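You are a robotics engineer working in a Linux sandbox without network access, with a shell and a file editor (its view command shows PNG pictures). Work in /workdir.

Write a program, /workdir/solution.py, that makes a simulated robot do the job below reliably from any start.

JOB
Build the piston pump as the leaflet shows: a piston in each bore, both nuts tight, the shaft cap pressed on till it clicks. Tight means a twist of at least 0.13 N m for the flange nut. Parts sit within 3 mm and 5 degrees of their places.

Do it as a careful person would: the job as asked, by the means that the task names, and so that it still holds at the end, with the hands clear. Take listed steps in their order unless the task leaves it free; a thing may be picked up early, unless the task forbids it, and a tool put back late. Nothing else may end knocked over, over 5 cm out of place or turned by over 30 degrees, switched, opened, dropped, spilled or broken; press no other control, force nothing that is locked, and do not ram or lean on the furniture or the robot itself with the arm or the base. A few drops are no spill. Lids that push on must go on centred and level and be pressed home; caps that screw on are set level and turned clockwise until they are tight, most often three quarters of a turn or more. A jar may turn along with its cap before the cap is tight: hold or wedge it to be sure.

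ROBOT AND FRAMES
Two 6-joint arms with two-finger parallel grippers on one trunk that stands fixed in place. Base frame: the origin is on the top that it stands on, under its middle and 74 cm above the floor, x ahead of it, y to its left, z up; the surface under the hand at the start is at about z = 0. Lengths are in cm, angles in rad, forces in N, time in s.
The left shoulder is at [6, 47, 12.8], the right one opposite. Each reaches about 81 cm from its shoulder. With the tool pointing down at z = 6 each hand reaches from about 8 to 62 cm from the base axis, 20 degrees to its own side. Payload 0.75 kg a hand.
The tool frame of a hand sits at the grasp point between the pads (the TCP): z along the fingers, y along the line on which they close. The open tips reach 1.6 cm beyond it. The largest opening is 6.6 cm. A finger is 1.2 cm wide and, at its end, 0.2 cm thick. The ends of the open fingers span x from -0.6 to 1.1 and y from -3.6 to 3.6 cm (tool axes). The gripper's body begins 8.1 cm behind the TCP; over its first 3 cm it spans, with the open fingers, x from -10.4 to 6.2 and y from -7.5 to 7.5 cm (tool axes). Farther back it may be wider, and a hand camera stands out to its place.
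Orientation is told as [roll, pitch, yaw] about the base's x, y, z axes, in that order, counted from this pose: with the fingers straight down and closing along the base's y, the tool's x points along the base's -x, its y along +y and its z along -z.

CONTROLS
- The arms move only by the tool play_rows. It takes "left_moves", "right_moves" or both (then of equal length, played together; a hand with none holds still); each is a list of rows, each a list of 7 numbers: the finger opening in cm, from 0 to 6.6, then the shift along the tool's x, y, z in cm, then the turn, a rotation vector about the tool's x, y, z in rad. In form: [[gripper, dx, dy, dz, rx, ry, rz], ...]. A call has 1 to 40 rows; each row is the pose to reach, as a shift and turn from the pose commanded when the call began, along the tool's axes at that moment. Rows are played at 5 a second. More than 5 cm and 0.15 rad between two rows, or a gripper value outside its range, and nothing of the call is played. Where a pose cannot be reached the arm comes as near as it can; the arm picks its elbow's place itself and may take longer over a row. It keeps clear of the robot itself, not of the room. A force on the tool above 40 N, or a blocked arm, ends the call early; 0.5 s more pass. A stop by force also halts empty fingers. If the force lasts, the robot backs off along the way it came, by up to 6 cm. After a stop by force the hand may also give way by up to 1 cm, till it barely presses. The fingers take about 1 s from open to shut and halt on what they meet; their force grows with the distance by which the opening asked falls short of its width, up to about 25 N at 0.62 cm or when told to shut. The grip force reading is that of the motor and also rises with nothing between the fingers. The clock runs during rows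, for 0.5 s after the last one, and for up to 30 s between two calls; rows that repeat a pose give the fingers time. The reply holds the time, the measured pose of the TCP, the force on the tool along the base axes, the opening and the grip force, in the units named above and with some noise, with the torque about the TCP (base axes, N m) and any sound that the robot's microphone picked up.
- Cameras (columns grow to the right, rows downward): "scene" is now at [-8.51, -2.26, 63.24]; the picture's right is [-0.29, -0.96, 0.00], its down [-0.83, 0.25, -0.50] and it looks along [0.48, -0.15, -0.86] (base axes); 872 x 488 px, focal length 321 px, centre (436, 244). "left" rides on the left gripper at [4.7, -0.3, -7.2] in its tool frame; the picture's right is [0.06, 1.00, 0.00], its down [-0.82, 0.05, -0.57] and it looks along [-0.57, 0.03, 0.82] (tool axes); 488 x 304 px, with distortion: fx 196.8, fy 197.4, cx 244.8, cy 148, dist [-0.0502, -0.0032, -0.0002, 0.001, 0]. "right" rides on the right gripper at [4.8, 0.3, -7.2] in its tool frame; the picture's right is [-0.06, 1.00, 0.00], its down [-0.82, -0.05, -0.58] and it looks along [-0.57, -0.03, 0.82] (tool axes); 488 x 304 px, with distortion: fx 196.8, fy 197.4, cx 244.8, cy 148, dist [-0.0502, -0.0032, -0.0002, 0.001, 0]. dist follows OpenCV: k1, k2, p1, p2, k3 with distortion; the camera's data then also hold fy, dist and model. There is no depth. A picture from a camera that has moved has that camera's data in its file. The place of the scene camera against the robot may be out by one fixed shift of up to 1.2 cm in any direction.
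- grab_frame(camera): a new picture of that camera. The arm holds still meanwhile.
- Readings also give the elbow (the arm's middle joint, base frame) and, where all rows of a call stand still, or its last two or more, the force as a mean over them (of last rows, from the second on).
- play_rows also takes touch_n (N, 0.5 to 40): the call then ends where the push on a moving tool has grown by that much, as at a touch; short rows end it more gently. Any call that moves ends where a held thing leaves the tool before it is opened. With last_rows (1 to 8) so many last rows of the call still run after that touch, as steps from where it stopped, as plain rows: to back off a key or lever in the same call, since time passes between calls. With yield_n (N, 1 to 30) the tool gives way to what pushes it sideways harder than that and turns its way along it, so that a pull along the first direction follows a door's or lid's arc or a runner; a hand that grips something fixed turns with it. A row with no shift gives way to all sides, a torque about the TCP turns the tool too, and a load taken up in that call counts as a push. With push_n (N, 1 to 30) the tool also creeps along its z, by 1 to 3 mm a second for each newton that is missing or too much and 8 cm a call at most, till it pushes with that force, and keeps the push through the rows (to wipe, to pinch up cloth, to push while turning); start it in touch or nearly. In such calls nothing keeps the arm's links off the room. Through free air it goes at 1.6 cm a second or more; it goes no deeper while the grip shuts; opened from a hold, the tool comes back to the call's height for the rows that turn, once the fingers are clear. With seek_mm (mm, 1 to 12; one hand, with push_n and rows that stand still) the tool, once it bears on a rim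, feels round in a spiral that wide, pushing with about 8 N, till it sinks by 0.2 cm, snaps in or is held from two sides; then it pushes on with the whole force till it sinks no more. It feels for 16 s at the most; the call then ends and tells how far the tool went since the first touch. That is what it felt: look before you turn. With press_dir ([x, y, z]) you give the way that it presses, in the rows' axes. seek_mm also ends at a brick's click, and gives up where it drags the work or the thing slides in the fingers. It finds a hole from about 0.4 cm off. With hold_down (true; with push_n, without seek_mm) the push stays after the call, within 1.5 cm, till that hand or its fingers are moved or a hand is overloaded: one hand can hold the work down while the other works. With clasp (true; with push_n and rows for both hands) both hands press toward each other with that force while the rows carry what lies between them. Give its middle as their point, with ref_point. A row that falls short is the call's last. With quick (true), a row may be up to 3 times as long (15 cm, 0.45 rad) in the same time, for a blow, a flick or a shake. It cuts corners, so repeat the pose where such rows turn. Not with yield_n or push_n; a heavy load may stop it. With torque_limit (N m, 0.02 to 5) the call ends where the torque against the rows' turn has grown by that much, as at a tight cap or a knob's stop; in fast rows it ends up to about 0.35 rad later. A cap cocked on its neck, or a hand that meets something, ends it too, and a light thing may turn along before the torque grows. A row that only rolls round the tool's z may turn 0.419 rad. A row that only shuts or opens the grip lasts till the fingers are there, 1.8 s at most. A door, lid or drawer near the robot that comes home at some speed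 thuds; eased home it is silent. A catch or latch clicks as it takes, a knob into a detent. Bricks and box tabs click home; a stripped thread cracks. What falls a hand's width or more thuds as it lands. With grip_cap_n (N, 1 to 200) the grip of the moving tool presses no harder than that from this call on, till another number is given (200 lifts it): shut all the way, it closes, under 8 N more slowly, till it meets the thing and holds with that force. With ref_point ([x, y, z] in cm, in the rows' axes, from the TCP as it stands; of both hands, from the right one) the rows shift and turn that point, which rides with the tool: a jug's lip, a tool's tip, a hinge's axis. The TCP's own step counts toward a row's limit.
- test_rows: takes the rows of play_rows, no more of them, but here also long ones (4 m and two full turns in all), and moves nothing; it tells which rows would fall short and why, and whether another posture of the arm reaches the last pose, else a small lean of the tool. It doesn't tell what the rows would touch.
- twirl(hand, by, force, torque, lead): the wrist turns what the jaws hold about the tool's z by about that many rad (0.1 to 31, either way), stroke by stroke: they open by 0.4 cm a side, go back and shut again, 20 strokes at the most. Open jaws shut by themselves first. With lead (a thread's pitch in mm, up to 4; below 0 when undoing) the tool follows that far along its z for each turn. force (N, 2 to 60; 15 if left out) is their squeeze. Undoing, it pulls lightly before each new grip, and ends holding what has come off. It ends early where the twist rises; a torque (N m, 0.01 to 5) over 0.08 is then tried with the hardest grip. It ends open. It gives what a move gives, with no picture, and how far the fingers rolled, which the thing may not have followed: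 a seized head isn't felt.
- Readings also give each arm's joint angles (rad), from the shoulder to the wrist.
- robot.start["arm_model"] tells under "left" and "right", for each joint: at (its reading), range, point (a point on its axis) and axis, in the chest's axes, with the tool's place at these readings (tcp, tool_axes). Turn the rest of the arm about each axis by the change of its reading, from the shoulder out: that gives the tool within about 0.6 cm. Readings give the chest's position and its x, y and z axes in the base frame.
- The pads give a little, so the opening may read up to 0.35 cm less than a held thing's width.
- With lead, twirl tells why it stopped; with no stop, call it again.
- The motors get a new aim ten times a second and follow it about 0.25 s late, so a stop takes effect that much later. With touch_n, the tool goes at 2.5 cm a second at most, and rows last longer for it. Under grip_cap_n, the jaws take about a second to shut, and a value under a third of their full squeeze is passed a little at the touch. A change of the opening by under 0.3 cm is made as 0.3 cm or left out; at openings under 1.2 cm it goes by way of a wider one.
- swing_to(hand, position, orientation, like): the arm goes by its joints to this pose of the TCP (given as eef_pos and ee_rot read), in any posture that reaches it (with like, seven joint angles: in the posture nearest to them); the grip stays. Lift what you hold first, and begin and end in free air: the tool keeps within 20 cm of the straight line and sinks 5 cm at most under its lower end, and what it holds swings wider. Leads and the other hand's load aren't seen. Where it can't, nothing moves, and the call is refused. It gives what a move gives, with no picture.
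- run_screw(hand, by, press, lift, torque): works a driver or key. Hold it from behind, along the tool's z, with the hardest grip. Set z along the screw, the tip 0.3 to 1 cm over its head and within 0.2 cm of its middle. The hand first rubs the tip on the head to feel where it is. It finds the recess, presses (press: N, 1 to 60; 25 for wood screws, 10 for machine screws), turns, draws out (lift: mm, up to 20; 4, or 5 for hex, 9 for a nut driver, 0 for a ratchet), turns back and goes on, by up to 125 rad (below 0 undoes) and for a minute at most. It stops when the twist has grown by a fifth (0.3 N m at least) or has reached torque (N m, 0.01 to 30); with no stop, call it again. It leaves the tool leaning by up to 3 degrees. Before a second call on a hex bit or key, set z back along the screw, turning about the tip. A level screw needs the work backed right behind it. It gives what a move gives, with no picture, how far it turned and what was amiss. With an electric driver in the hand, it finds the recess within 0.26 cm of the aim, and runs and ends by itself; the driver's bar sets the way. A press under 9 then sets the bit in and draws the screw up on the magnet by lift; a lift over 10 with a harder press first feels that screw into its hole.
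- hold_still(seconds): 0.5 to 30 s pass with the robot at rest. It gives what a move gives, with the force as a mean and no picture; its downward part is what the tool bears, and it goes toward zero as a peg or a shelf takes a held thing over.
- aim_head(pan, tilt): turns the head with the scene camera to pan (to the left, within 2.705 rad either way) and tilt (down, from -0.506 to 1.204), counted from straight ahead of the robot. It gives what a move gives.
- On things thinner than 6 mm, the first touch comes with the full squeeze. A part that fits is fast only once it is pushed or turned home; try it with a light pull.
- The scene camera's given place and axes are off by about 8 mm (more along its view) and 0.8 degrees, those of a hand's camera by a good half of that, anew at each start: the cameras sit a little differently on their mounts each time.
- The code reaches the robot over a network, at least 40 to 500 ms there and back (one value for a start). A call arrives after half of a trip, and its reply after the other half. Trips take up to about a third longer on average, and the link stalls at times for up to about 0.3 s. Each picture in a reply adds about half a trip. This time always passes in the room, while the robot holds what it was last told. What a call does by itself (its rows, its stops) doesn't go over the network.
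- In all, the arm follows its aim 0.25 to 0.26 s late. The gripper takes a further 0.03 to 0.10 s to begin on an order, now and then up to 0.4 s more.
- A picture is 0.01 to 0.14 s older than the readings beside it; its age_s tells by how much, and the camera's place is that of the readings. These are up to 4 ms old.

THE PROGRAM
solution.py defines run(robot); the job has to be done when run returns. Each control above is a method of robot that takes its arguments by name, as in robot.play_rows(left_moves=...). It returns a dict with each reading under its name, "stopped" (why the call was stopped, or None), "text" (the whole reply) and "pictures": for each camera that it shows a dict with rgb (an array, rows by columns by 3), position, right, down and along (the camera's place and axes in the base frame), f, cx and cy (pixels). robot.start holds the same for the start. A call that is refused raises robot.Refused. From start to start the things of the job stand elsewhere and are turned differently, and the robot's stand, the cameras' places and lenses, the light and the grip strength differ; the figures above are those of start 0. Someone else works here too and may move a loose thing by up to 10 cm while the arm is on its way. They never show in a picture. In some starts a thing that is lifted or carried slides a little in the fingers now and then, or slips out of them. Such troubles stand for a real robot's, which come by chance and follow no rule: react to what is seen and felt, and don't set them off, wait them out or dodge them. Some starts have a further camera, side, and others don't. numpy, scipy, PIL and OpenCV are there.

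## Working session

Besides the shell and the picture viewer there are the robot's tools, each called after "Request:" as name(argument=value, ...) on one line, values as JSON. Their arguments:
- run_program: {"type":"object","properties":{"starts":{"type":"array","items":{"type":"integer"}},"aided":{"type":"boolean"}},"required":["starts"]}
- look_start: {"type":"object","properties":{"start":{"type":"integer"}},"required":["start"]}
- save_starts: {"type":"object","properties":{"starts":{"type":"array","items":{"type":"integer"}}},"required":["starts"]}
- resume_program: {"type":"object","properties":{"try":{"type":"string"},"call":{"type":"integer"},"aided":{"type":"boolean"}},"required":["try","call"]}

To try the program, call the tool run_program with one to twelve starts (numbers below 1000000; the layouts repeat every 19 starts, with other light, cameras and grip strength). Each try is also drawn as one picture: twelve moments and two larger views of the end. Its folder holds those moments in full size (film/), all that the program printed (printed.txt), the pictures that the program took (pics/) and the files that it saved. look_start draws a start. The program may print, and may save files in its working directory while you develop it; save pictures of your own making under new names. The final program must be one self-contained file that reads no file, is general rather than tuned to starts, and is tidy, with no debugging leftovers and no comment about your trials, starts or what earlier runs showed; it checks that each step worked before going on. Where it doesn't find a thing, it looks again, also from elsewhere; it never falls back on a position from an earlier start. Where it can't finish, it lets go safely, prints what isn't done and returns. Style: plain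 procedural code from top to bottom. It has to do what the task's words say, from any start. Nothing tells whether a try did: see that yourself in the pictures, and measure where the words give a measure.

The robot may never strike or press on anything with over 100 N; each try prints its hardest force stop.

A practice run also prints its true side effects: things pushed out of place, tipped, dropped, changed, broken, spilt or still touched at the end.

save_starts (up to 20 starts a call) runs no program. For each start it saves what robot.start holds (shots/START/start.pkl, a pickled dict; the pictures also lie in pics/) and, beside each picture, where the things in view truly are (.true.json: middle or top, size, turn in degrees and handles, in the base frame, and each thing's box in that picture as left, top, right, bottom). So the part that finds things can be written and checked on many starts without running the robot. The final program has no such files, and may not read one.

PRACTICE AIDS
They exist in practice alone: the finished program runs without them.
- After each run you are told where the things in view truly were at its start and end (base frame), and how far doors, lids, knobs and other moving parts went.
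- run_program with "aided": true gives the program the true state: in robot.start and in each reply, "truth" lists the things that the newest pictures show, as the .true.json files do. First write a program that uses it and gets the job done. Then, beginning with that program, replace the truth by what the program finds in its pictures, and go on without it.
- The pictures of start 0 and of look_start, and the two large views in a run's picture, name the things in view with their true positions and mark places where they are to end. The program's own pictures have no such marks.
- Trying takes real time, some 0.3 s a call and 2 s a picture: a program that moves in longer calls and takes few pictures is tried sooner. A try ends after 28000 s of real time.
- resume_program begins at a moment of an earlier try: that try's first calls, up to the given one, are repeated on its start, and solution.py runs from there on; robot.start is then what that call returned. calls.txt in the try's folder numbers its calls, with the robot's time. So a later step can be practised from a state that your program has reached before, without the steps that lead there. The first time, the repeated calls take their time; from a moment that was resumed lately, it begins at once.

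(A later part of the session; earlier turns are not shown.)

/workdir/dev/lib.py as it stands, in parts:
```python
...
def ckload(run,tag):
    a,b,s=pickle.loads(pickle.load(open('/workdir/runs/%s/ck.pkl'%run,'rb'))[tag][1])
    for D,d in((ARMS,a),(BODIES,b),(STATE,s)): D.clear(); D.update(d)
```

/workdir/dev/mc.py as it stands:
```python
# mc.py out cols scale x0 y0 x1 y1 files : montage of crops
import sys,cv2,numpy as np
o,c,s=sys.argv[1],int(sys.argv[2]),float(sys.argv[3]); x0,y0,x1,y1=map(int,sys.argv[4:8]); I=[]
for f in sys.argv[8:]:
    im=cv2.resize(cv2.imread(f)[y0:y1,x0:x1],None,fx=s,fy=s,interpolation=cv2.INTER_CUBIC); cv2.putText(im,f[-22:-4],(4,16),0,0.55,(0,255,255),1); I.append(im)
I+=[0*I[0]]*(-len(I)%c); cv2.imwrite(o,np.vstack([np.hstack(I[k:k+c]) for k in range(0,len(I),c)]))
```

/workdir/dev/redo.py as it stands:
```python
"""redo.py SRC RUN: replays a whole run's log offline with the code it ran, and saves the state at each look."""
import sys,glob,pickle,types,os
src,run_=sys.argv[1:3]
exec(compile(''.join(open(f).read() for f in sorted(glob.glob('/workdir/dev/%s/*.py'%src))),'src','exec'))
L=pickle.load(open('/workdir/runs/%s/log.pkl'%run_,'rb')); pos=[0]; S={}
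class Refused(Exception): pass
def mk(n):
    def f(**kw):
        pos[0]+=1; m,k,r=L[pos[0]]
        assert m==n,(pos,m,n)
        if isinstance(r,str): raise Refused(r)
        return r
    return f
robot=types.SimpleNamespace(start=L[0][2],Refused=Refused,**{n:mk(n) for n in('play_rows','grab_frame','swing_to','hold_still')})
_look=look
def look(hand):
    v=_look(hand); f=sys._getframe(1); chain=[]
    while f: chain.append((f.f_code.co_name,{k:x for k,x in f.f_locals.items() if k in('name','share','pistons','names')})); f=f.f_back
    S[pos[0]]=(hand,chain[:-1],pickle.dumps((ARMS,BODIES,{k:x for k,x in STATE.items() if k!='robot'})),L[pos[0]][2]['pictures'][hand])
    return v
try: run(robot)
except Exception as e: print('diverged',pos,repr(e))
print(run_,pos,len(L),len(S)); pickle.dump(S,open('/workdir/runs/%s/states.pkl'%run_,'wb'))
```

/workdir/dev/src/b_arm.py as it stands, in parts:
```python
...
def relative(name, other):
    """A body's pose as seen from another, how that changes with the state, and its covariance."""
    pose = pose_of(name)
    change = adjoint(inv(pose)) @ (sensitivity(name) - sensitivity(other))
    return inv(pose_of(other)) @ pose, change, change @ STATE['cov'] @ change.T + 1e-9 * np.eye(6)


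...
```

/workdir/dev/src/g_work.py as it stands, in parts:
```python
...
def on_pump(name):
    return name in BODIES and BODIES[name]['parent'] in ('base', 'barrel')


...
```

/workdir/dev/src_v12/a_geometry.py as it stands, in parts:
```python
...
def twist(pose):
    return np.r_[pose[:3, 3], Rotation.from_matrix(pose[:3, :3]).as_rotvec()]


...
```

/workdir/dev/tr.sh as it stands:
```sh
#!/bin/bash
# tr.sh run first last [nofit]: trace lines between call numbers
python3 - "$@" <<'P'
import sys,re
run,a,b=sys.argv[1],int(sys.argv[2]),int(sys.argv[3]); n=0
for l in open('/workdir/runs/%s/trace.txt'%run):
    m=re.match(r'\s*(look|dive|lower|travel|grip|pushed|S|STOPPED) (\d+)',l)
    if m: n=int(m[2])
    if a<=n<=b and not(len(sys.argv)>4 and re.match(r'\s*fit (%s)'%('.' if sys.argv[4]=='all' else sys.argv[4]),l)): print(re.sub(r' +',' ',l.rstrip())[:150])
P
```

```bash
cd /workdir/dev; (for r in 067_start80 067_start85 067_start86 067_start82; do echo $r; done | xargs -P2 -n1 python3 redo.py src_v12 > /tmp/redo.log 2>&1 &) ; ./tr.sh 067_start85 30 135 'right fingers|left fingers|ev|plate rack|piston rack|shaft rack|housing' | grep -v '^ look\|^ slide' | cut -c1-130 | head -150
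```

```text
 travel 31 right [ 7.12 -31.86 24. ] miss [ 0.18 0. -0.07] t 71.3
 fit base 0.58/0.60 [-0.08 0.12 0.2 0. 0. -0. ]
 fit barrel 0.71/1.00 [ 0.02 0.01 -0.05 -0. -0. -0. ]
!! FOUND shaft rack None [ 10.38 -26.82 0.01 0. 0. -1.02]
 SURVEY [('base', array([28.06, -4.84, -1.59])), ('plate rack', array([44.61, 10.92, -1.56])), ('piston rack', array([24.16, 15.82
== checkpoint survey call 32 t 71.3 cpu 14
STEP 0 valve plate
TAKE valve plate left tilt 0.15 [44.48 19.42 2.39]
 travel 33 right [ 32. -47. 36.] miss [ 0.12 -0.07 -0.01] t 78.5
 travel 34 left [44.57 19.29 14.17] miss [ 0.1 -0.02 -0.25] t 82.5
 fit valve plate 0.88/1.00 [-0.01 0. -0. 0. -0. -0. ]
 fit valve plate 0.88/1.00 [-0.01 0.01 -0. 0. -0. -0. ]
 dive 36 [-0.5 -0.2 1.8] rot [-0. -2. -1.] n 1 trim [ 0. 3. 2. 1. -6. 1.]
 fit valve plate 0.86/1.00 [-0. -0. 0. 0. -0. 0.]
 fit valve plate 0.86/1.00 [ 0. -0. 0. 0. -0. -0.]
 dive 38 [ 0.4 0.1 -0. ] rot [-3. 2. -2.] n 2 trim [ 1. 2. 3. -2. -7. 4.]
 grip 39 0 -> width 5.72 force 26.1
 fit valve plate 0.83/1.00 [-0.04 -0.02 -0.02 -0. 0. 0. ]
 fit valve plate 0.83/1.00 [-0.03 -0.01 -0.02 -0. 0. 0. ]
 fit valve plate 0.83/1.00 [-0.04 -0.02 -0.02 -0. 0. 0. ]
 hold True [-0.5 0.01 -1.77 -0.05 0.14 -0.6 ]
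PUT valve plate base [0. 0. 4. 0. 0. 0.]
 travel 42 left [28.2 -5.09 10.41] miss [ 0.06 -0.01 -0.82] t 98.4
 fit base 0.75/0.25 [-0.02 -0.03 0.07 0. -0. 0. ]
 fit valve plate 0.82/1.00 [ 0. 0. -0.01 0. 0. -0. ]
 fit valve plate 0.82/1.00 [ 0.01 0. -0.01 0. 0. -0. ]
 fit valve plate 0.82/1.00 [ 0.01 0. -0.01 0. 0. -0. ]
 hold True [-0.49 0.01 -1.77 -0.05 0.14 -0.6 ]
 dive 44 [-1.4 -0.5 0.6] rot [1. 1. 2.] n 1 trim [ 1. 8. -12. -1. 6. -1.]
 fit base 0.62/0.35 [ 0.02 -0.02 -0. -0. -0. -0. ]
 fit valve plate 0.83/1.00 [ 0.01 0. -0.01 0. -0. -0. ]
 fit valve plate 0.83/1.00 [ 0.01 0.01 -0.01 0. -0. -0. ]
 fit valve plate 0.84/1.00 [ 0.01 0.01 -0.01 0. -0. -0. ]
 hold True [-0.48 0. -1.78 -0.05 0.14 -0.6 ]
 dive 46 [ 0.7 -0.7 0.8] rot [0. 1. 1.] n 2 trim [ 2. 6. -9. -2. 4. -0.]
 dive 47 [-0.1 0.5 0.1] rot [ 3. -2. -1.] n 3 trim [ 2. 7. -10. -1. 5. -1.]
 dive 48 [1.3 0.3 3.5] rot [ 4. -3. 0.] n 3 trim [ 2. 7. -10. -1. 5. -1.]
 lower 49 [28.28 -5.11 6.91] lag [1.2 0.3 4.4] [-0.8, 3.0, 6.6]
 lower 50 [28.27 -5.14 6.81] lag [2.1 0.2 6. ] [0.3, -0.9, 14.4]
 lower 51 [28.28 -5.13 6.8 ] lag [3. 0.4 6.9] [2.5, -5.9, 6.2]
 pushed 51 left 0.87 [1.5 0.2 8.7]
 fit valve plate 0.20/1.00 [ 0.02 0.01 0.05 -0.04 0.06 0. ]
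 fit valve plate 0.25/1.00 [ 0.05 0.03 0.23 -0.01 0.01 -0. ]
 fit valve plate 0.54/1.00 [-0.22 -0.16 0.07 -0.24 0.37 -0.01]
 hold True [-0.74 -0.01 -1.67 -0.17 0.58 -0.59]
 fit base 0.65/0.35 [ 0.01 -0. -0.01 -0. 0. 0. ]
 fit valve plate 0.79/1.00 [ 0.02 0.03 0.09 0.04 -0.03 -0. ]
 fit valve plate 0.80/1.00 [ 0.01 0.03 0.09 0.04 -0.03 -0. ]
 fit valve plate 0.81/1.00 [ 0.03 0.04 0.08 0.04 -0.03 -0.02]
 hold True [-0.67 0.01 -1.61 -0.14 0.54 -0.6 ]
!! MISHAP valve plate ['carry', 'put', 'insert'] [28.12 -4.83 6.63]
== checkpoint mishap54 call 54 t 117.3 cpu 18
 travel 55 left [41. -9. 5.98] miss [-0.1 -0.42 0.05] t 123.8
 lower 56 [40.94 -9. 5.2 ] lag [-0.3 -0.4 -0.2] [-5.5, 8.8, -0.3]
 lower 57 [40.94 -8.88 4.48] lag [-1.4 -0.1 -0.1] [0.1, -2.1, 1.0]
 lower 58 [41.15 -9.06 3.93] lag [0.4 0.9 1.5] [-2.8, 5.6, 1.2]
 lower 59 [40.76 -9.02 3.15] lag [-1.3 -1.6 -0.8] [1.3, -1.4, 1.2]
 lower 60 [41.09 -9.14 2.51] lag [ 0.9 -0.8 0.6] [-6.1, 8.5, 0.0]
 lower 61 [41.15 -9.03 1.94] lag [1.5 0.3 1.4] [0.0, -1.1, 6.6]
 pushed 61 left -0.03 [ 1.2 1.1 -0.3]
 fit LOSE valve plate
 grip 62 6.6 -> width 6.55 force 0.2
 LOOK AT [41.36 -9.35 0. ] 24 0
 travel 64 left [32. 47. 36.] miss [-0.16 0.16 0.03] t 144.7
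 travel 65 right [ 35.2 -15.91 24. ] miss [ 0.17 -0.14 -0.03] t 148.4
 fit base 0.72/0.67 [-0.01 -0.1 0.12 -0. -0. -0. ]
 fit valve plate 0.18/0.91 [-0.04 0.03 0.03 -0. -0. -0. ]
 LOOK AT [41.16 -9.67 1.27] 8 0
 travel 67 right [ 39.1 -11.85 9.27] miss [-0.11 -0.02 0.02] t 153.6
 fit LOSE valve plate
 fit valve plate 0.92/1.00 [ 0.07 0.03 -0.03 -0.01 -0. 0. ]
 fit valve plate 0.92/1.00 [ 0.08 0.02 -0.06 -0.01 -0. 0. ]
 fit valve plate 0.89/1.00 [-0.02 -0.6 -1.06 -0.04 0.35 0. ]
 fit valve plate 0.92/1.00 [ 0.85 -0.45 -1.26 -0.01 -0. 0. ]
 fit valve plate 0.84/1.00 [-0.86 -1.15 -1.61 -0.13 0.68 0.01]
 fit valve plate 0.88/1.00 [-1.88 0.15 -1.84 -0.21 0.28 0. ]
 LOOK AT [41.16 -9.67 1.27] 8 0.9
 travel 69 right [ 41.59 -12.64 9.27] miss [ 0.08 0.12 -0.23] t 159.8
 fit base 0.62/0.50 [ 0.05 -0.01 0.05 -0. -0. -0. ]
 fit valve plate 0.91/1.00 [ 0. -0.03 -0.02 0. -0. 0. ]
 fit valve plate 0.91/1.00 [ 0.02 -0.03 -0.06 0. -0.01 -0. ]
!! FOUND valve plate None [41.36 -9.46 -0.04 -0. -0.01 1.6 ]
TAKE valve plate right tilt 0.00 [41.36 -9.46 -0.04]
 travel 71 right [41.56 -9.15 14.13] miss [ 0.14 -0.08 -0.12] t 164.2
 fit valve plate 0.85/1.00 [ 0.02 0.1 -0.12 -0. -0. -0. ]
 fit valve plate 0.86/1.00 [ 0.02 0.1 -0.12 -0. -0. 0. ]
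 dive 73 [2. 0.8 1.3] rot [-3. 4. -0.] n 1 trim [-2. -2. 9. 2. -2. -2.]
 fit valve plate 0.77/1.00 [ 0.02 0.1 0.18 0. 0.01 -0. ]
 fit valve plate 0.77/1.00 [ 0.02 0.1 0.18 0. 0.01 -0. ]
 dive 75 [-2.4 -0.5 0.2] rot [ 1. -2. -1.] n 2 trim [-1. 2. 3. 1. -0. -0.]
 dive 76 [ 0.2 -0.7 1. ] rot [ 2. -1. -0.] n 3 trim [-0. 1. 5. 1. -3. 0.]
 grip 77 0 -> width 5.72 force 25.3
!! STOPPED 78 stopped in row 6 (right hand): the held thing left the tool; the commanded pose is now the
!! MISHAP valve plate ['slide', 'follow', 'send'] [41.5 -9.46 3.93]
== checkpoint mishap78 call 78 t 179.0 cpu 27
 fit LOSE valve plate
 grip 79 1.2 -> width 1.2 force 0.2
 LOOK AT [41.5 -9.46 0. ] 24 0
 travel 82 right [ 35.32 -16. 24. ] miss [ 0.18 0.16 -0.1 ] t 186.4
 fit base 0.76/0.67 [-0.02 -0.03 0.04 -0. 0. -0. ]
 fit valve plate 0.23/0.75 [-0.06 0.03 0.04 -0. -0. -0. ]
 LOOK AT [ 40.98 -10.05 1.27] 8 0
 travel 84 right [ 38.91 -12.23 9.27] miss [ 0.04 -0.01 -0.48] t 191.5
 fit LOSE valve plate
 fit valve plate 0.92/1.00 [ 0.07 0.06 -0.04 -0. 0. 0. ]
 fit valve plate 0.92/1.00 [ 0.09 0.04 -0.07 -0.01 -0. 0. ]
 fit valve plate 0.89/1.00 [-0.01 -0.61 -1.08 -0.04 0.34 0. ]
 fit valve plate 0.91/1.00 [ 0.64 -0.67 -1.24 0. -0. 0. ]
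 fit valve plate 0.82/1.00 [-0.95 -1.08 -1.6 -0.07 0.69 0. ]
 fit valve plate 0.85/1.00 [ 0.31 1.32 -2.29 0. -0.34 0. ]
 fit valve plate 0.80/1.00 [-1.32 -1.73 -2.68 -0.13 0.68 0. ]
 LOOK AT [ 40.98 -10.05 1.27] 8 0.9
 travel 86 right [ 41.4 -13.02 9.27] miss [-0.01 0.11 -0.19] t 197.5
 fit base 0.63/0.50 [ 0.02 0.01 0.02 -0. -0. 0. ]
 fit valve plate 0.92/1.00 [-0.02 -0.03 -0.01 -0. -0.01 0. ]
 fit valve plate 0.92/1.00 [ 0. -0.03 -0.05 0. -0.02 -0. ]
!! FOUND valve plate None [41.37 -9.54 -0.03 0. -0. 1.6 ]
TAKE valve plate right tilt 0.00 [41.37 -9.54 -0.03]
 travel 88 right [41.41 -9.18 14.13] miss [ 0.2 -0.16 -0.19] t 201.2
 fit valve plate 0.86/1.00 [ 0.01 0.04 -0.11 -0. -0. 0. ]
 fit valve plate 0.86/1.00 [ 0.01 0.04 -0.11 -0. -0. 0. ]
 dive 90 [-0.4 1.3 0.7] rot [-2. -1. -1.] n 3 trim [-1. 2. 4. 1. -2. 1.]
 fit valve plate 0.80/1.00 [ 0.02 0.07 0.16 -0. 0. -0. ]
 fit valve plate 0.81/1.00 [ 0.02 0.07 0.16 -0. 0. -0. ]
 dive 92 [ 0.7 -0.1 -1.4] rot [-2. 3. -3.] n 4 trim [-1. 2. 3. 1. -0. 1.]
 grip 93 0 -> width 5.74 force 25.8
 fit valve plate 0.77/1.00 [-0.04 0. -0.01 0. 0. 0. ]
 fit valve plate 0.77/1.00 [-0.04 0. -0.01 0. 0.01 0. ]
 fit valve plate 0.77/1.00 [-0.04 0. -0.01 0. 0.01 0. ]
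 hold True [-0.53 -0. -1.65 -0. 0. 0.14]
PUT valve plate base [ 0. 0. 4. -0. -0. -3.14]
 travel 96 right [28.2 -4.36 10.27] miss [ 0.31 -0.01 0.05] t 216.7
 fit base 0.71/0.39 [-0.07 -0.06 0.05 -0. -0. -0. ]
 fit valve plate 0.82/1.00 [ 0. -0. -0. -0. -0. 0.]
 fit valve plate 0.82/1.00 [ 0. -0. -0. 0. -0. 0.]
 fit valve plate 0.82/1.00 [ 0. -0. -0.01 0. -0.01 0. ]
 hold True [-0.53 -0. -1.65 -0. -0. 0.14]
 dive 98 [0.8 1. 1.3] rot [-7. 6. -1.] n 1 trim [-3. 6. -5. 2. 8. -3.]
 fit base 0.76/0.42 [-0. 0. 0.01 0. -0. 0. ]
 fit valve plate 0.83/1.00 [ 0. -0. 0. -0. 0. 0.]
 fit valve plate 0.82/1.00 [ 0. -0. -0. -0. 0. 0.]
 fit valve plate 0.82/1.00 [ 0. -0. -0. -0. 0. 0.]
 hold True [-0.53 -0. -1.65 -0. 0. 0.14]
 dive 100 [ 1.5 -0. -0.8] rot [ 2. -2. -0.] n 2 trim [-3. 2. 0. 2. 6. -2.]
 dive 101 [-1.1 -0. -0. ] rot [ 4. -4. -0.] n 3 trim [-2. 2. 0. 1. 4. -2.]
 dive 102 [-0.2 -0.1 1.4] rot [ 2. -2. -0.] n 4 trim [-2. 2. 2. 1. 1. -1.]
 dive 103 [-0.9 -0.3 -0.2] rot [ 4. -4. 2.] n 4 trim [-2. 2. 2. 1. 1. -1.]
 lower 104 [28.2 -4.49 5.92] lag [-0.9 -0.6 -0.3] [2.2, 1.5, 1.4]
 lower 105 [28.17 -4.43 5.75] lag [-1. -0.4 0.2] [0.6, 1.1, 1.1]
 pushed 105 left -0.03 [-0.4 -0. -0.3]
```

```bash
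cd /workdir/dev; ls -l --time-style=full-iso /workdir/runs/067_start*/trace.txt | awk '{print $7,$9}'; ./tr.sh 067_start85 105 150 'right fingers|left fingers|ev|plate rack|piston rack|shaft rack|housing' | grep -v '^ look\|^ slide' | cut -c1-130 | grep -v 'fit barrel' | head -70; python3 - <<'E'
from lib import *
import os
for tag in ('s0','s1','s2','s3','s9'):
    ckload('067_start85',tag); print(tag,twist(relative('valve plate','base')[0]), twist(relative('barrel','base')[0]) if on_pump('barrel') else '')
E
```

```text
07:35:42.682955840 /workdir/runs/067_start78/trace.txt
07:37:21.329295550 /workdir/runs/067_start79/trace.txt
07:14:41.728232939 /workdir/runs/067_start80/trace.txt
07:39:13.102013168 /workdir/runs/067_start82/trace.txt
07:38:33.428110493 /workdir/runs/067_start83/trace.txt
07:37:50.901902177 /workdir/runs/067_start84/trace.txt
07:44:15.191511672 /workdir/runs/067_start85/trace.txt
07:32:12.529442486 /workdir/runs/067_start86/trace.txt
07:40:53.471112175 /workdir/runs/067_start88/trace.txt
07:42:31.610093866 /workdir/runs/067_start89/trace.txt
07:38:19.825951033 /workdir/runs/067_start90/trace.txt
07:37:47.150707201 /workdir/runs/067_start94/trace.txt
 lower 105 [28.17 -4.43 5.75] lag [-1. -0.4 0.2] [0.6, 1.1, 1.1]
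 pushed 105 left -0.03 [-0.4 -0. -0.3]
 fit valve plate 0.84/0.91 [-0. -0. -0. 0. -0. 0.]
 fit valve plate 0.85/0.91 [-0. -0. -0. 0. -0. 0.]
 fit valve plate 0.85/0.91 [-0. -0. -0.01 0. -0. 0. ]
 hold True [-0.53 -0.01 -1.66 -0. -0. 0.14]
 grip 107 6.6 -> width 6.57 force 0.1
 fit base 0.78/0.59 [ 0.02 0. 0.01 -0. 0. -0. ]
 fit valve plate 0.85/0.90 [ 0.02 0.02 -0.01 -0. -0. -0. ]
 fit valve plate 0.86/0.90 [ 0.03 0.02 -0.04 -0.01 -0.02 -0. ]
 fit base 0.78/0.59 [ 0. -0. 0. -0. 0. -0.]
 rests valve plate [ 0.02 0.02 -0.01 -0. -0. -0. ]
== checkpoint s0 call 109 t 238.6 cpu 34
STEP 1 barrel
TAKE barrel right tilt 0.00 [ 11.5 -10.2 -0.01]
 travel 110 right [11.64 -9.86 14.13] miss [ 0.01 -0.25 -0.23] t 242.4
 dive 112 [0.9 0.7 1.8] rot [-6. 4. -3.] n 1 trim [-3. 4. 0. 3. 2. -2.]
!! MISHAP barrel ['carry', 'take', 'check_place'] [ 11.5 -10.2 -0.01]
== checkpoint mishap113 call 113 t 246.1 cpu 35
 fit LOSE barrel
 grip 114 6.6 -> width 6.59 force 0.0
 LOOK AT [ 11.5 -10.2 0. ] 24 0
 travel 116 right [ 10.17 -19.1 24. ] miss [ 0.22 0.1 -0.18] t 252.9
 fit base 0.68/0.63 [-0.03 0.03 0.01 0. -0. 0. ]
!! FOUND barrel None [ 16.86 -14.24 -0. 0. -0. 0.15]
TAKE barrel right tilt 0.00 [ 16.86 -14.24 -0. ]
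 travel 118 right [ 16.99 -13.9 14.13] miss [-0.1 -0.12 -0.17] t 256.9
 dive 120 [-0.9 0.3 0.2] rot [ 6. -5. -2.] n 2 trim [-3. 3. 2. 2. -2. -0.]
 dive 122 [ 0.3 -0.7 1.5] rot [-3. 0. 1.] n 3 trim [-2. 4. 2. 1. -2. 1.]
 grip 123 0 -> width 5.76 force 25.5
 hold True [-0.37 -0. -3.99 0. -0.01 -1.04]
PUT barrel base [0. 0. 4.6 0. 0. 1.8]
 travel 126 right [28.23 -4.51 12.6 ] miss [-0.13 -0.06 0.44] t 271.8
 fit base 0.94/0.10 [ 0.02 -0.08 -0.02 -0. -0. 0. ]
 hold True [-0.36 -0.01 -3.99 0. -0.01 -1.04]
 dive 128 [-0.9 -0.8 -3.2] rot [ 6. -2. 4.] n 1 trim [ 1. -5. -2. 1. 1. -4.]
 fit base 0.84/0.19 [-0.06 -0.01 0.06 -0. -0. -0. ]
 hold True [-0.36 -0. -3.99 0. -0.01 -1.04]
 dive 130 [-0. 1.5 -0.1] rot [-3. -1. -3.] n 2 trim [ 0. -4. -5. 0. 4. -3.]
 dive 131 [ 1.1 0.9 -0.4] rot [ 1. -0. -3.] n 3 trim [-1. -6. -2. 1. 3. -3.]
 dive 132 [0.2 1.3 0.1] rot [ 1. -1. -3.] n 4 trim [-1. -6. -1. 0. 2. -3.]
 dive 133 [-0.4 0.5 -1.2] rot [-1. 0. -2.] n 5 trim [-2. -6. -3. 0. 3. -3.]
 dive 134 [ 0.7 -0.2 -0.3] rot [-1. -2. -2.] n 5 trim [-2. -6. -3. 0. 3. -3.]
 lower 135 [28.28 -4.54 8.77] lag [ 0.2 -0.6 0.7] [3.2, 4.7, -3.8]
 lower 136 [28.29 -4.53 8.66] lag [ 0.5 -1. 2. ] [-0.2, 0.2, 2.5]
 pushed 136 left -0.04 [ 0.4 -0.6 -0.4]
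 hold True [-0.43 -0. -3.98 -0.01 0.01 -1.04]
 grip 138 6.6 -> width 6.59 force 0.1
 fit base 0.78/0.44 [ 0. -0. 0. -0. -0. -0.]
 fit base 0.77/0.44 [-0. -0. -0. -0. -0. -0.]
 rests barrel [-0.01 -0.06 0.02 0.01 -0. 0.01]
== checkpoint s1 call 140 t 296.6 cpu 38
STEP 2 collar
TAKE collar right tilt 0.00 [ 9.4 -21. 1.21]
 travel 141 right [ 9.47 -20.63 14.13] miss [ 0.05 -0.21 -0.08] t 301.9
 fit collar 0.70/1.00 [ 0. 0.02 -0.01 -0. -0. 0. ]
 fit collar 0.71/1.00 [-0. 0.02 -0.02 -0. -0. -0.01]
 dive 143 [-0.2 -0.3 -0.2] rot [-0. -1. -1.] n 1 trim [ 2. 1. -3. 0. 3. 3.]
 fit collar 0.78/1.00 [-0.01 -0. 0.01 0. 0. 0. ]
 fit collar 0.79/1.00 [-0.02 -0. 0.01 0.01 0. 0.01]
 dive 145 [ 1.2 -0.1 1.8] rot [3. 0. 2.] n 2 trim [ 2. 0. 1. 1. -2. 1.]
 dive 146 [ 0.9 0.2 -0.1] rot [-3. 2. 3.] n 3 trim [ 1. 0. 1. 1. -1. -1.]
 grip 147 0 -> width 2.81 force 26.1
 fit collar 0.72/0.96 [ 0.01 0.01 -0.02 0.01 0.01 -0. ]
 fit collar 0.72/0.96 [ 0.01 0.01 -0.03 0.01 0.01 -0. ]
 fit collar 0.73/0.96 [ 0.01 0.01 -0.03 0.02 0.01 -0.01]
 hold True [-0.42 -0.01 -1.89 0.02 -0.01 -2.39]
PUT collar barrel [ 0. 0. 4. 0. 0. -1.35]
 travel 150 right [28.25 -4.51 14.52] miss [ 0.13 0.05 -0.16] t 320.1
s0 [-0.024 -0.017  3.989  0.006 -0.005  3.142] 
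s1 [-0.024 -0.017  3.989  0.006 -0.005  3.142] [0.056 0.004 4.623 0.009 0.004 1.804]
s2 [-0.024 -0.017  3.989  0.006 -0.005  3.142] [0.054 0.022 4.621 0.007 0.006 1.797]
s3 [-0.024 -0.017  3.989  0.006 -0.005  3.142] [-0.034  0.072  4.601  0.004 -0.005  1.809]
s9 [-0.024 -0.017  3.989  0.006 -0.005  3.142] [ 0.028 -0.035  4.59  -0.002 -0.007  1.793]
```

```bash
cd /workdir/runs/067_start85; ls o1[0-3]*; python3 /workdir/dev/mc.py /tmp/a.jpg 3 1.25 300 150 800 550 o106.jpg o109.jpg o117.jpg o127.jpg o129.jpg o140.jpg
```

```text
o106.jpg
o109.jpg
o111.jpg
o113.jpg
o117.jpg
o119.jpg
o121.jpg
o125.jpg
o127.jpg
o129.jpg
o137.jpg
```

View /tmp/a.jpg

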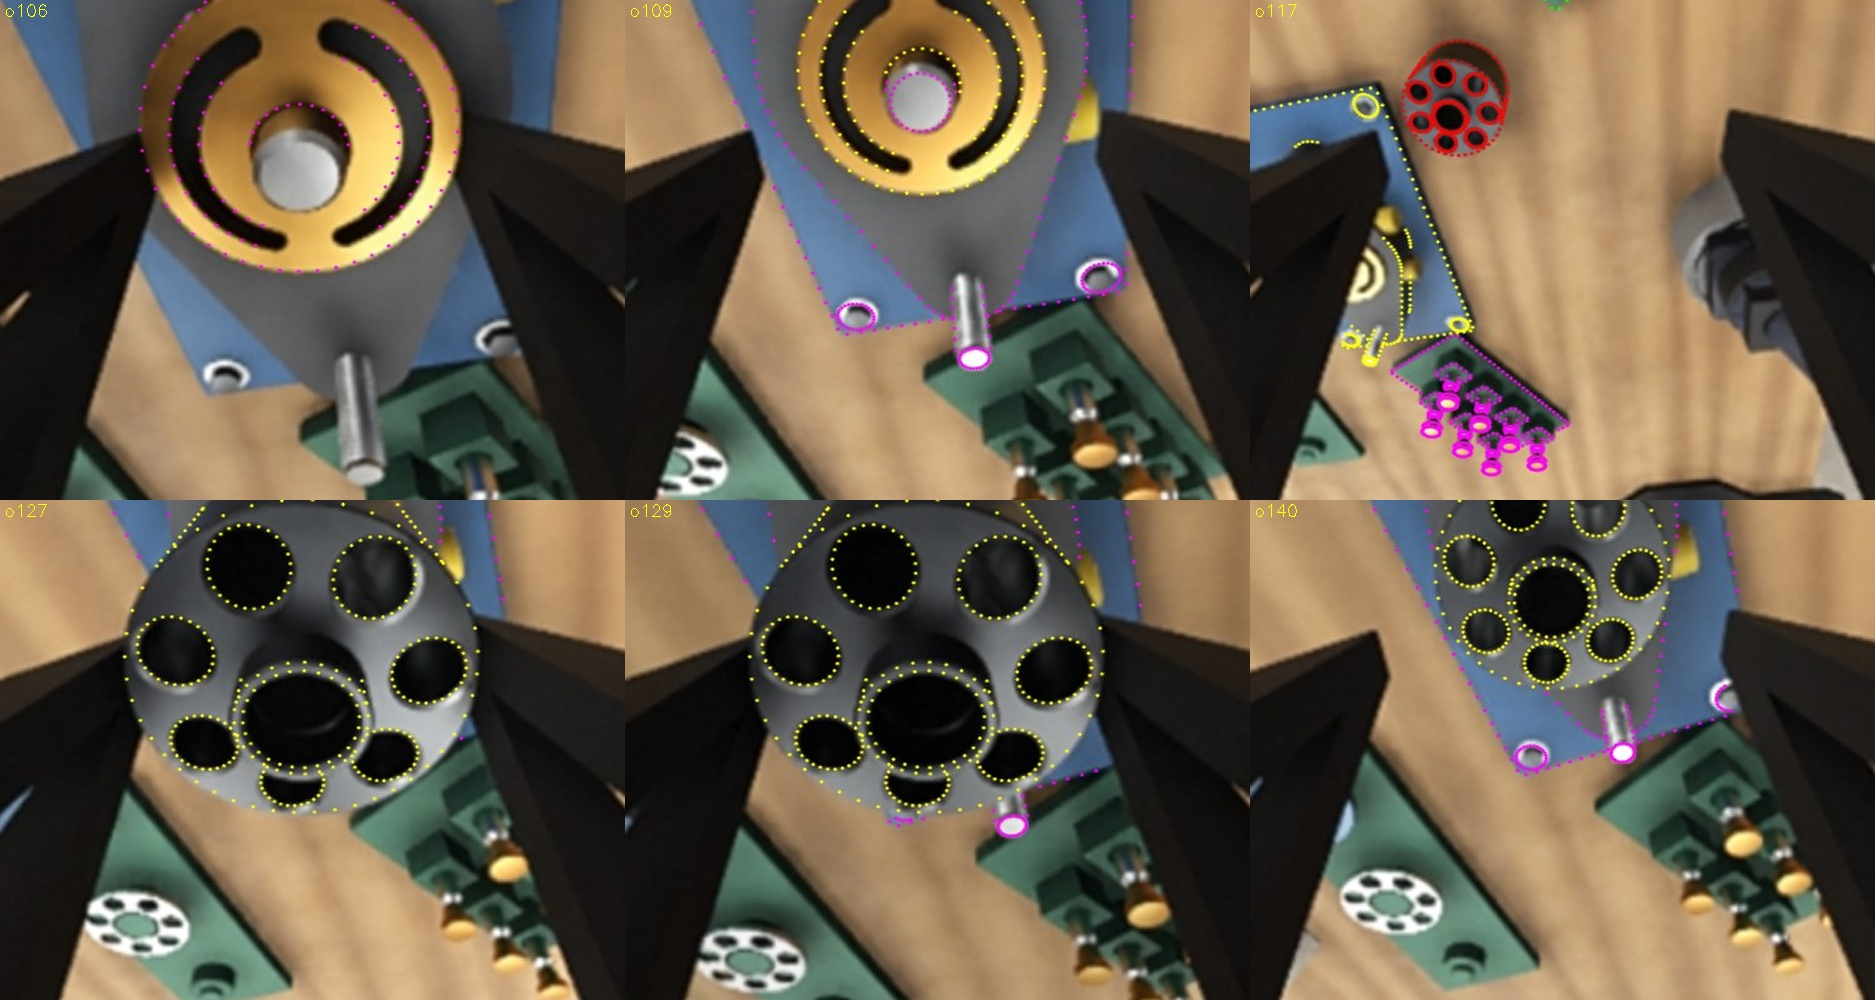

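```bash
cd /workdir/dev; cat /tmp/redo.log; cat redo.py; ls /workdir/runs/*/states.pkl
```

```text
"""redo.py SRC RUN: replays a whole run's log offline with the code it ran, and saves the state at each look."""
import sys,glob,pickle,types,os
src,run_=sys.argv[1:3]
exec(compile(''.join(open(f).read() for f in sorted(glob.glob('/workdir/dev/%s/*.py'%src))),'src','exec'))
L=pickle.load(open('/workdir/runs/%s/log.pkl'%run_,'rb')); pos=[0]; S={}
class Refused(Exception): pass
def mk(n):
    def f(**kw):
        pos[0]+=1; m,k,r=L[pos[0]]
        assert m==n,(pos,m,n)
        if isinstance(r,str): raise Refused(r)
        return r
    return f
robot=types.SimpleNamespace(start=L[0][2],Refused=Refused,**{n:mk(n) for n in('play_rows','grab_frame','swing_to','hold_still')})
_look=look
def look(hand):
    v=_look(hand); f=sys._getframe(1); chain=[]
    while f: chain.append((f.f_code.co_name,{k:x for k,x in f.f_locals.items() if k in('name','share','pistons','names')})); f=f.f_back
    S[pos[0]]=(hand,chain[:-1],pickle.dumps((ARMS,BODIES,{k:x for k,x in STATE.items() if k!='robot'})),L[pos[0]][2]['pictures'][hand])
    return v
try: run(robot)
except Exception as e: print('diverged',pos,repr(e))
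print(run_,pos,len(L),len(S)); pickle.dump(S,open('/workdir/runs/%s/states.pkl'%run_,'wb'))
/workdir/runs/050_start0/states.pkl
/workdir/runs/050_start1/states.pkl
/workdir/runs/050_start10/states.pkl
/workdir/runs/050_start2/states.pkl
/workdir/runs/050_start3/states.pkl
/workdir/runs/050_start4/states.pkl
/workdir/runs/050_start5/states.pkl
/workdir/runs/050_start7/states.pkl
/workdir/runs/050_start8/states.pkl
/workdir/runs/050_start9/states.pkl
/workdir/runs/051_start17/states.pkl
/workdir/runs/052_start16/states.pkl
/workdir/runs/052_start29/states.pkl
/workdir/runs/052_start6/states.pkl
/workdir/runs/060_start19/states.pkl
/workdir/runs/060_start20/states.pkl
/workdir/runs/060_start22/states.pkl
/workdir/runs/060_start24/states.pkl
/workdir/runs/060_start25/states.pkl
/workdir/runs/060_start26/states.pkl
/workdir/runs/060_start27/states.pkl
/workdir/runs/060_start37/states.pkl
/workdir/runs/061_start38/states.pkl
/workdir/runs/061_start40/states.pkl
/workdir/runs/061_start41/states.pkl
/workdir/runs/061_start42/states.pkl
/workdir/runs/061_start44/states.pkl
/workdir/runs/061_start47/states.pkl
/workdir/runs/061_start49/states.pkl
/workdir/runs/061_start50/states.pkl
/workdir/runs/061_start51/states.pkl
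/workdir/runs/061_start52/states.pkl
/workdir/runs/066_start46/states.pkl
```

```bash
cd /workdir/dev; ./tr.sh 067_start80 140 215 all | grep -v '^ look\|^ slide' | cut -c1-130 | head -70
```

```text
 travel 140 left [32. 47. 36.] miss [ 0.01 -0.2 -0.22] t 249.5
 travel 141 right [ 3. -21.78 14.13] miss [-0.22 0.07 -0.06] t 254.3
 dive 143 [-0.5 -2.2 1.4] rot [ 0. -0. 0.] n 3 trim [-4. -0. 2. 1. -5. -2.]
 dive 145 [-0.2 -1.6 0.2] rot [ 0. -3. 3.] n 4 trim [-1. -0. 2. -0. -5. 0.]
 dive 146 [-0.3 -0.6 1.7] rot [-2. -2. -4.] n 5 trim [ 0. 2. 2. -1. -6. 3.]
 grip 147 0 -> width 5.68 force 28.0
 hold True [ 0.02 0.01 -1.55 0.02 -0.01 -0.46]
PUT retainer barrel [0. 0. 4.9 0. 0. 0. ]
 travel 150 right [16.39 -0.2 14.57] miss [ 0.05 0.03 -0.23] t 271.8
 hold True [ 0.02 0. -1.57 0.02 -0.01 -0.45]
 dive 152 [0.3 1.6 2.2] rot [-6. -1. -4.] n 1 trim [-2. 4. 2. -2. -1. 1.]
 hold True [ 0.03 -0. -1.59 0.02 -0. -0.45]
 dive 154 [-0.3 -1. -1.2] rot [ 6. -2. 1.] n 2 trim [-1. 1. 4. -2. -3. 2.]
 dive 155 [ 0. -2. 0.3] rot [2. 1. 0.] n 3 trim [ 0. 1. 5. -1. -4. 3.]
 dive 156 [ 0.6 -1.1 -0.9] rot [1. 1. 0.] n 4 trim [ 1. -1. 6. -1. -5. 4.]
 dive 157 [-1. -0.9 0.4] rot [-2. 1. 0.] n 5 trim [ 1. 1. 4. -1. -3. 4.]
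 dive 158 [-0.8 -0.6 -0.4] rot [-1. -0. 2.] n 6 trim [ 2. 2. 1. -1. -2. 4.]
 dive 159 [-1.4 -0.5 4.1] rot [-7. 2. 1.] n 6 trim [ 2. 2. 1. -1. -2. 4.]
 hold True [ 0.03 0. -1.58 0.02 -0.01 -0.45]
 hold True [ 0.03 -0. -1.59 0.02 -0.01 -0.45]
 dive 164 [ 0. -0.6 0.2] rot [-1. 0. 3.] n 7 trim [ 2. 3. 1. -1. -2. 3.]
 dive 165 [-0.1 0.1 3.8] rot [-5. 2. 4.] n 7 trim [ 2. 3. 1. -1. -2. 3.]
 hold True [ 0.03 0. -1.58 0.02 -0.01 -0.45]
 hold True [ 0.03 0. -1.58 0.02 -0.01 -0.45]
 dive 170 [-0.1 -0.1 0.3] rot [-2. 1. 2.] n 8 trim [ 2. 3. 0. -1. -1. 3.]
 dive 171 [-0. 1.4 3.8] rot [-3. -1. -1.] n 8 trim [ 2. 3. 0. -1. -1. 3.]
 hold True [ 0.02 0.01 -1.51 0.04 -0.03 -0.45]
 hold True [ 0.02 0.01 -1.5 0.05 -0.03 -0.45]
 dive 176 [-0.3 -0.5 -0.4] rot [-1. -2. -3.] n 9 trim [ 3. 4. -1. -1. 0. 4.]
 dive 177 [-0.6 0. 2.5] rot [-5. 4. 4.] n 9 trim [ 3. 4. -1. -1. 0. 4.]
 hold True [ 0. 0.02 -1.41 0.08 -0.07 -0.44]
 hold True [-0.01 0.02 -1.39 0.09 -0.06 -0.44]
 dive 182 [1. 0.2 1. ] rot [-2. -3. 3.] n 10 trim [ 3. 3. 1. -2. -0. 4.]
 dive 183 [ 0. -0.2 -0.8] rot [-2. 0. 2.] n 11 trim [ 3. 4. -0. -2. 1. 3.]
 dive 184 [ 0.9 -0. 3.9] rot [-0. 2. 2.] n 11 trim [ 3. 4. -0. -2. 1. 3.]
!! STOPPED 185 stopped in row 7 (right hand): the held thing left the tool; the commanded pose is now the
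!! MISHAP retainer ['insert', 'sway', 'send'] [16.49 -0.3 9.62]
== checkpoint mishap185 call 185 t 341.1 cpu 36
 grip 186 4.8 -> width 4.79 force 0.0
 LOOK AT [16.4 -0.25 9.91] 4.5 0
 travel 189 right [16.4 -0.25 14.41] miss [-0. 0.01 0.15] t 347.1
 onseat retainer False
 LOOK AT [16.4 -0.25 9.91] 4.5 0.8
 travel 191 right [16.4 -0.25 14.41] miss [ 0.03 -0.01 -0.03] t 350.5
 onseat retainer False
 LOOK AT [16.49 -0.3 0. ] 24 0
 travel 193 right [14.52 -9.08 24. ] miss [-0.2 0.1 0.12] t 353.9
 LOOK AT [25.49 -0.3 0. ] 24 0
 travel 195 right [22.02 -8.61 24. ] miss [ 0. -0.01 -0.07] t 357.4
 LOOK AT [ 7.49 -0.3 0. ] 24 0
 travel 197 right [ 7.2 -9.3 24. ] miss [-0. 0.02 0.09] t 361.6
 LOOK AT [16.49 11.7 0. ] 24 0
 travel 199 right [14.38 -0.12 24. ] miss [ 0. 0.2 -0.12] t 367.2
 LOOK AT [ 16.49 -12.3 0. ] 24 0
 travel 201 right [ 13.88 -20.92 24. ] miss [-0.16 -0. 0.19] t 371.4
 travel 203 right [ 9.31 -9.14 36. ] miss [-0.02 0.05 -0. ] t 375.3
 travel 205 right [ -6.68 -19.81 36. ] miss [-0.11 -0.01 0.14] t 380.7
 travel 207 right [ 34.19 -57.26 36. ] miss [0.2 0.18 0. ] t 388.6
 LOOK AT [ 40. -68.09 1.17] 8 0
 travel 209 right [ 37.45 -66.51 9.17] miss [0.15 0.04 0. ] t 394.3
 LOOK AT [ 18.83 -96.34 0.2 ] 8 0
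 travel 211 right [ 18.08 -93.44 8.2 ] miss [ 0.12 0.07 -0.11] t 400.0
 LOOK AT [ 13.5 -95.94 0.2 ] 8 0
 travel 213 right [ 13.05 -92.97 8.2 ] miss [ 0.15 0.1 -0.1 ] t 403.9
```

```bash
cd /workdir/runs/067_start80; /workdir/dev/tr.sh 067_start80 141 164 'right fingers|ev' | grep 'fit\|look' | cut -c1-100; python3 /workdir/dev/mc.py /tmp/a.jpg 4 0.9 290 130 810 530 o142.jpg o144.jpg o149.jpg o151.jpg o153.jpg o161.jpg o163.jpg o190.jpg o192.jpg o194.jpg o196.jpg o200.jpg
```

```text
 look 142 right
 fit plate rack 0.88/0.93 [ 0.04 -0.21 0.02 -0. -0. 0.01]
 fit plate rack 0.90/0.93 [ 0.04 -0.21 0.03 -0. -0. 0.01]
 fit retainer 0.93/1.00 [-0. -0. 0.01 0. -0. -0. ]
 fit retainer 0.93/1.00 [-0. -0. 0.01 0. -0. -0. ]
 look 144 right
 fit plate rack 0.76/0.91 [-0.04 -0.04 0.01 0. -0. 0. ]
 fit plate rack 0.77/0.91 [-0.04 -0.03 0.01 0. -0. 0. ]
 fit retainer 0.85/1.00 [-0. -0. 0.01 0.01 -0. 0. ]
 fit retainer 0.85/1.00 [-0. -0. 0.01 0.01 -0. 0. ]
 look 149 right
 fit retainer 0.60/1.00 [ 0.32 0.17 -0. 0.01 -0. -0.01]
 fit retainer 0.63/1.00 [ 0.33 0.17 -0.02 0.01 -0. -0.01]
 fit retainer 0.71/1.00 [ 0.35 0.18 -0.05 0.02 -0.01 -0.01]
 look 151 right
 fit base 0.89/0.12 [-0.02 0.14 0.01 0.01 -0. 0. ]
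 fit barrel 0.65/0.20 [-0.02 -0.02 -0.02 0. -0.01 0. ]
 fit retainer 0.63/1.00 [ 0.01 -0.01 -0.03 -0. -0. 0.01]
 fit retainer 0.64/1.00 [ 0.02 -0.01 -0.05 0. -0. 0.01]
 fit retainer 0.65/1.00 [ 0.02 -0. -0.05 0. -0. 0.01]
 look 153 right
 fit base 0.72/0.27 [ 0.02 0.07 0.01 0. 0. -0. ]
 fit barrel 0.73/0.09 [ 0.01 0. 0. -0. 0. -0. ]
 fit retainer 0.67/1.00 [ 0. -0. -0.01 -0. 0. 0. ]
 fit retainer 0.67/1.00 [ 0.01 0. -0.03 0. 0. 0. ]
 fit retainer 0.67/1.00 [ 0.01 0. -0.03 0. 0. 0. ]
 look 161 right
 fit retainer 0.71/1.00 [ 0. 0. 0. 0. -0. -0.]
 fit retainer 0.71/1.00 [ 0. 0. 0.01 0. -0. 0. ]
 fit retainer 0.72/1.00 [-0. 0. 0. 0.01 -0. 0. ]
 look 163 right
 fit base 0.72/0.31 [ 0.01 0.03 0.02 0. 0. -0. ]
 fit barrel 0.77/0.08 [-0.02 -0.01 -0. 0. -0. -0. ]
 fit retainer 0.69/1.00 [ 0.01 -0. -0.01 0. -0. -0. ]
 fit retainer 0.70/1.00 [ 0.01 -0. -0.01 0. -0. -0. ]
 fit retainer 0.70/1.00 [ 0.01 -0. -0.01 0. -0. -0. ]
```

View /tmp/a.jpg

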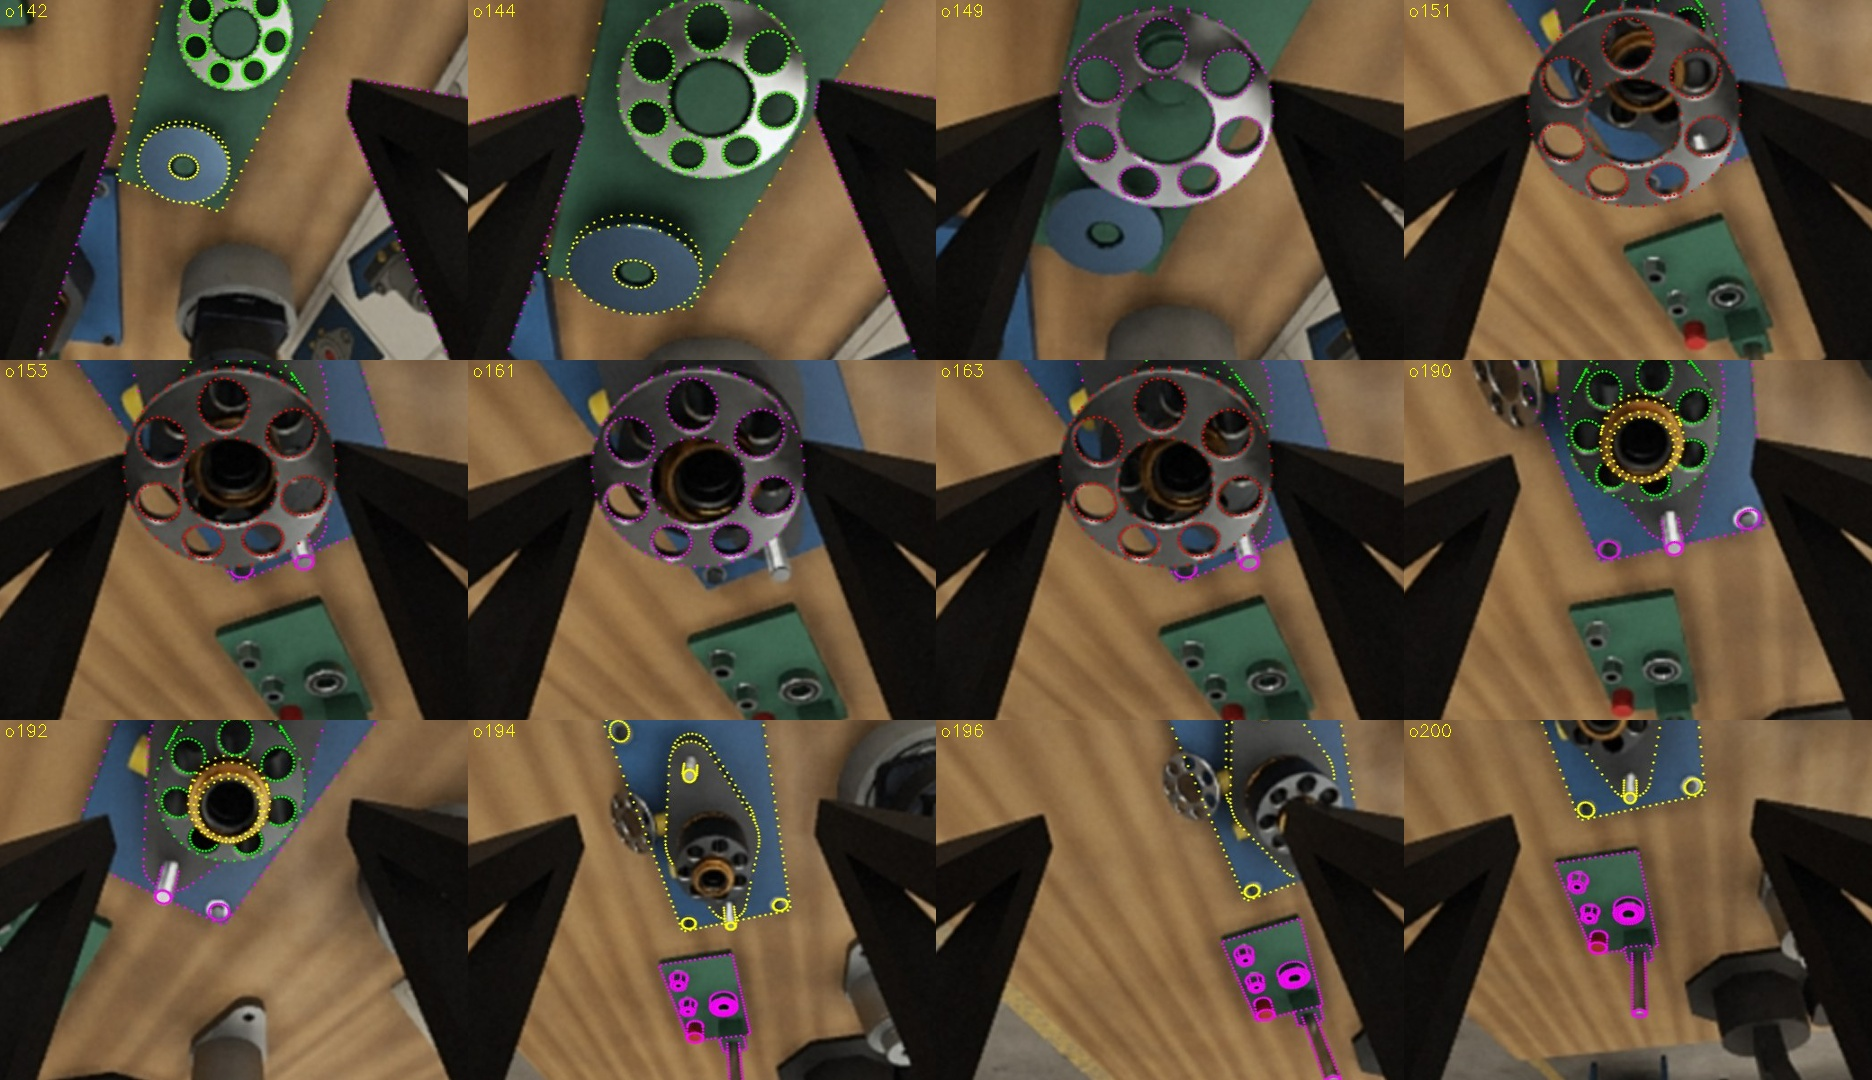

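```bash
cd /workdir/dev; cat > stat2.py <<'E'
import sys,re,glob,collections
K=collections.defaultdict(list); M=collections.Counter()
for f in sorted(sum((glob.glob('/workdir/runs/%s_*/trace.txt'%r) for r in sys.argv[1:]),[])):
    run=f.split('/')[-2].replace('_start','_'); cur=None; lines=open(f).read().split('\n')
    for i,l in enumerate(lines):
        m=re.match(r'PUT ([a-z ]+?)(?: \d)? (barrel|base|None|\w+ rack)',l)
        if m: cur=[m[1]+('' if m[2] in('barrel','base') else ' (other)'),0]
        if cur and l.startswith('  hold'): cur[1]+=1
        if cur and (l.startswith('  rests') or 'MISHAP' in l):
            n=max(1,(cur[1]-(3 if cur[0]=='housing' else 2)+1)//2); K[cur[0]].append((n,'MISHAP' in l,run)); cur=None
        m=re.match(r"!! MISHAP ([a-z ]+?)(?: \d)? (\[.*?\])",l)
        if m: M[m[1],m[2]]+=1
for k,v in K.items(): print(k,len(v),dict(sorted(collections.Counter(n for n,_,_ in v).items())),'bad:',' '.join('%s:%d%s'%(r,n,'!'*m) for n,m,r in v if m or n>2)[:330])
for k,n in sorted(M.items()): print(n,k)
E
python3 stat2.py 066 067
```

```text
valve plate 26 {1: 25, 2: 1} bad: 067_80:2! 067_85:1!
barrel 26 {1: 26} bad: 066_43:1! 067_86:1!
collar 25 {1: 25} bad: 067_83:1!
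retainer 29 {1: 18, 2: 4, 3: 5, 4: 1, 7: 1} bad: 066_39:3 066_39:3 066_43:7! 066_56:3 067_80:4! 067_84:3 067_94:3
piston 156 {1: 150, 2: 3, 3: 3} bad: 066_43:3 066_55:3 067_89:3
shaft 22 {1: 18, 2: 3, 5: 1} bad: 066_46:5
thrust plate 23 {1: 20, 2: 1, 3: 1, 5: 1} bad: 066_55:3 066_63:1! 066_71:5!
bearing 23 {1: 19, 2: 4} bad: 066_63:2! 066_71:2! 066_71:2!
housing 22 {1: 22} bad: 066_39:1! 067_83:1!
nut 39 {1: 38, 2: 1} bad: 
nut (other) 3 {1: 3} bad: 
cap 29 {1: 19, 7: 10} bad: 066_71:7! 066_71:7! 066_71:7! 066_71:7! 066_71:7! 066_71:7! 066_71:7! 066_71:7! 066_71:7! 066_71:7!
barrel (other) 2 {1: 2} bad: 
collar (other) 2 {1: 2} bad: 
shaft (other) 2 {1: 2} bad: 
bearing (other) 2 {1: 2} bad: 
housing (other) 1 {1: 1} bad: 
4 ('barrel', "['carry', 'take', 'check_place']")
2 ('barrel', "['travel', 'follow', 'send']")
1 ('bearing', "['carry', 'put', 'insert']")
1 ('bearing', "['install', 'stand_up', 'take']")
2 ('bearing', "['lower', 'follow', 'send']")
1 ('bearing', "['press_in', 'press', 'check_seats']")
10 ('cap', "['carry', 'put', 'insert']")
2 ('cap', "['install', 'carry', 'take']")
1 ('cap', "['press_in', 'press', 'check_seats']")
1 ('collar', "['travel', 'follow', 'send']")
2 ('housing', "['travel', 'follow', 'send']")
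1 ('nut', "['fit_nut', 'tighten', 'check_nut']")
10 ('piston', "['install', 'stand_up', 'easiest']")
2 ('piston', "['press_in', 'press', 'check_seats']")
1 ('retainer', "['carry', 'put', 'insert']")
1 ('retainer', "['insert', 'sway', 'send']")
1 ('shaft', "['press_in', 'press', 'check_seats']")
1 ('thrust plate', "['carry', 'put', 'insert']")
1 ('thrust plate', "['lower', 'follow', 'send']")
2 ('valve plate', "['carry', 'put', 'insert']")
1 ('valve plate', "['slide', 'follow', 'send']")
```

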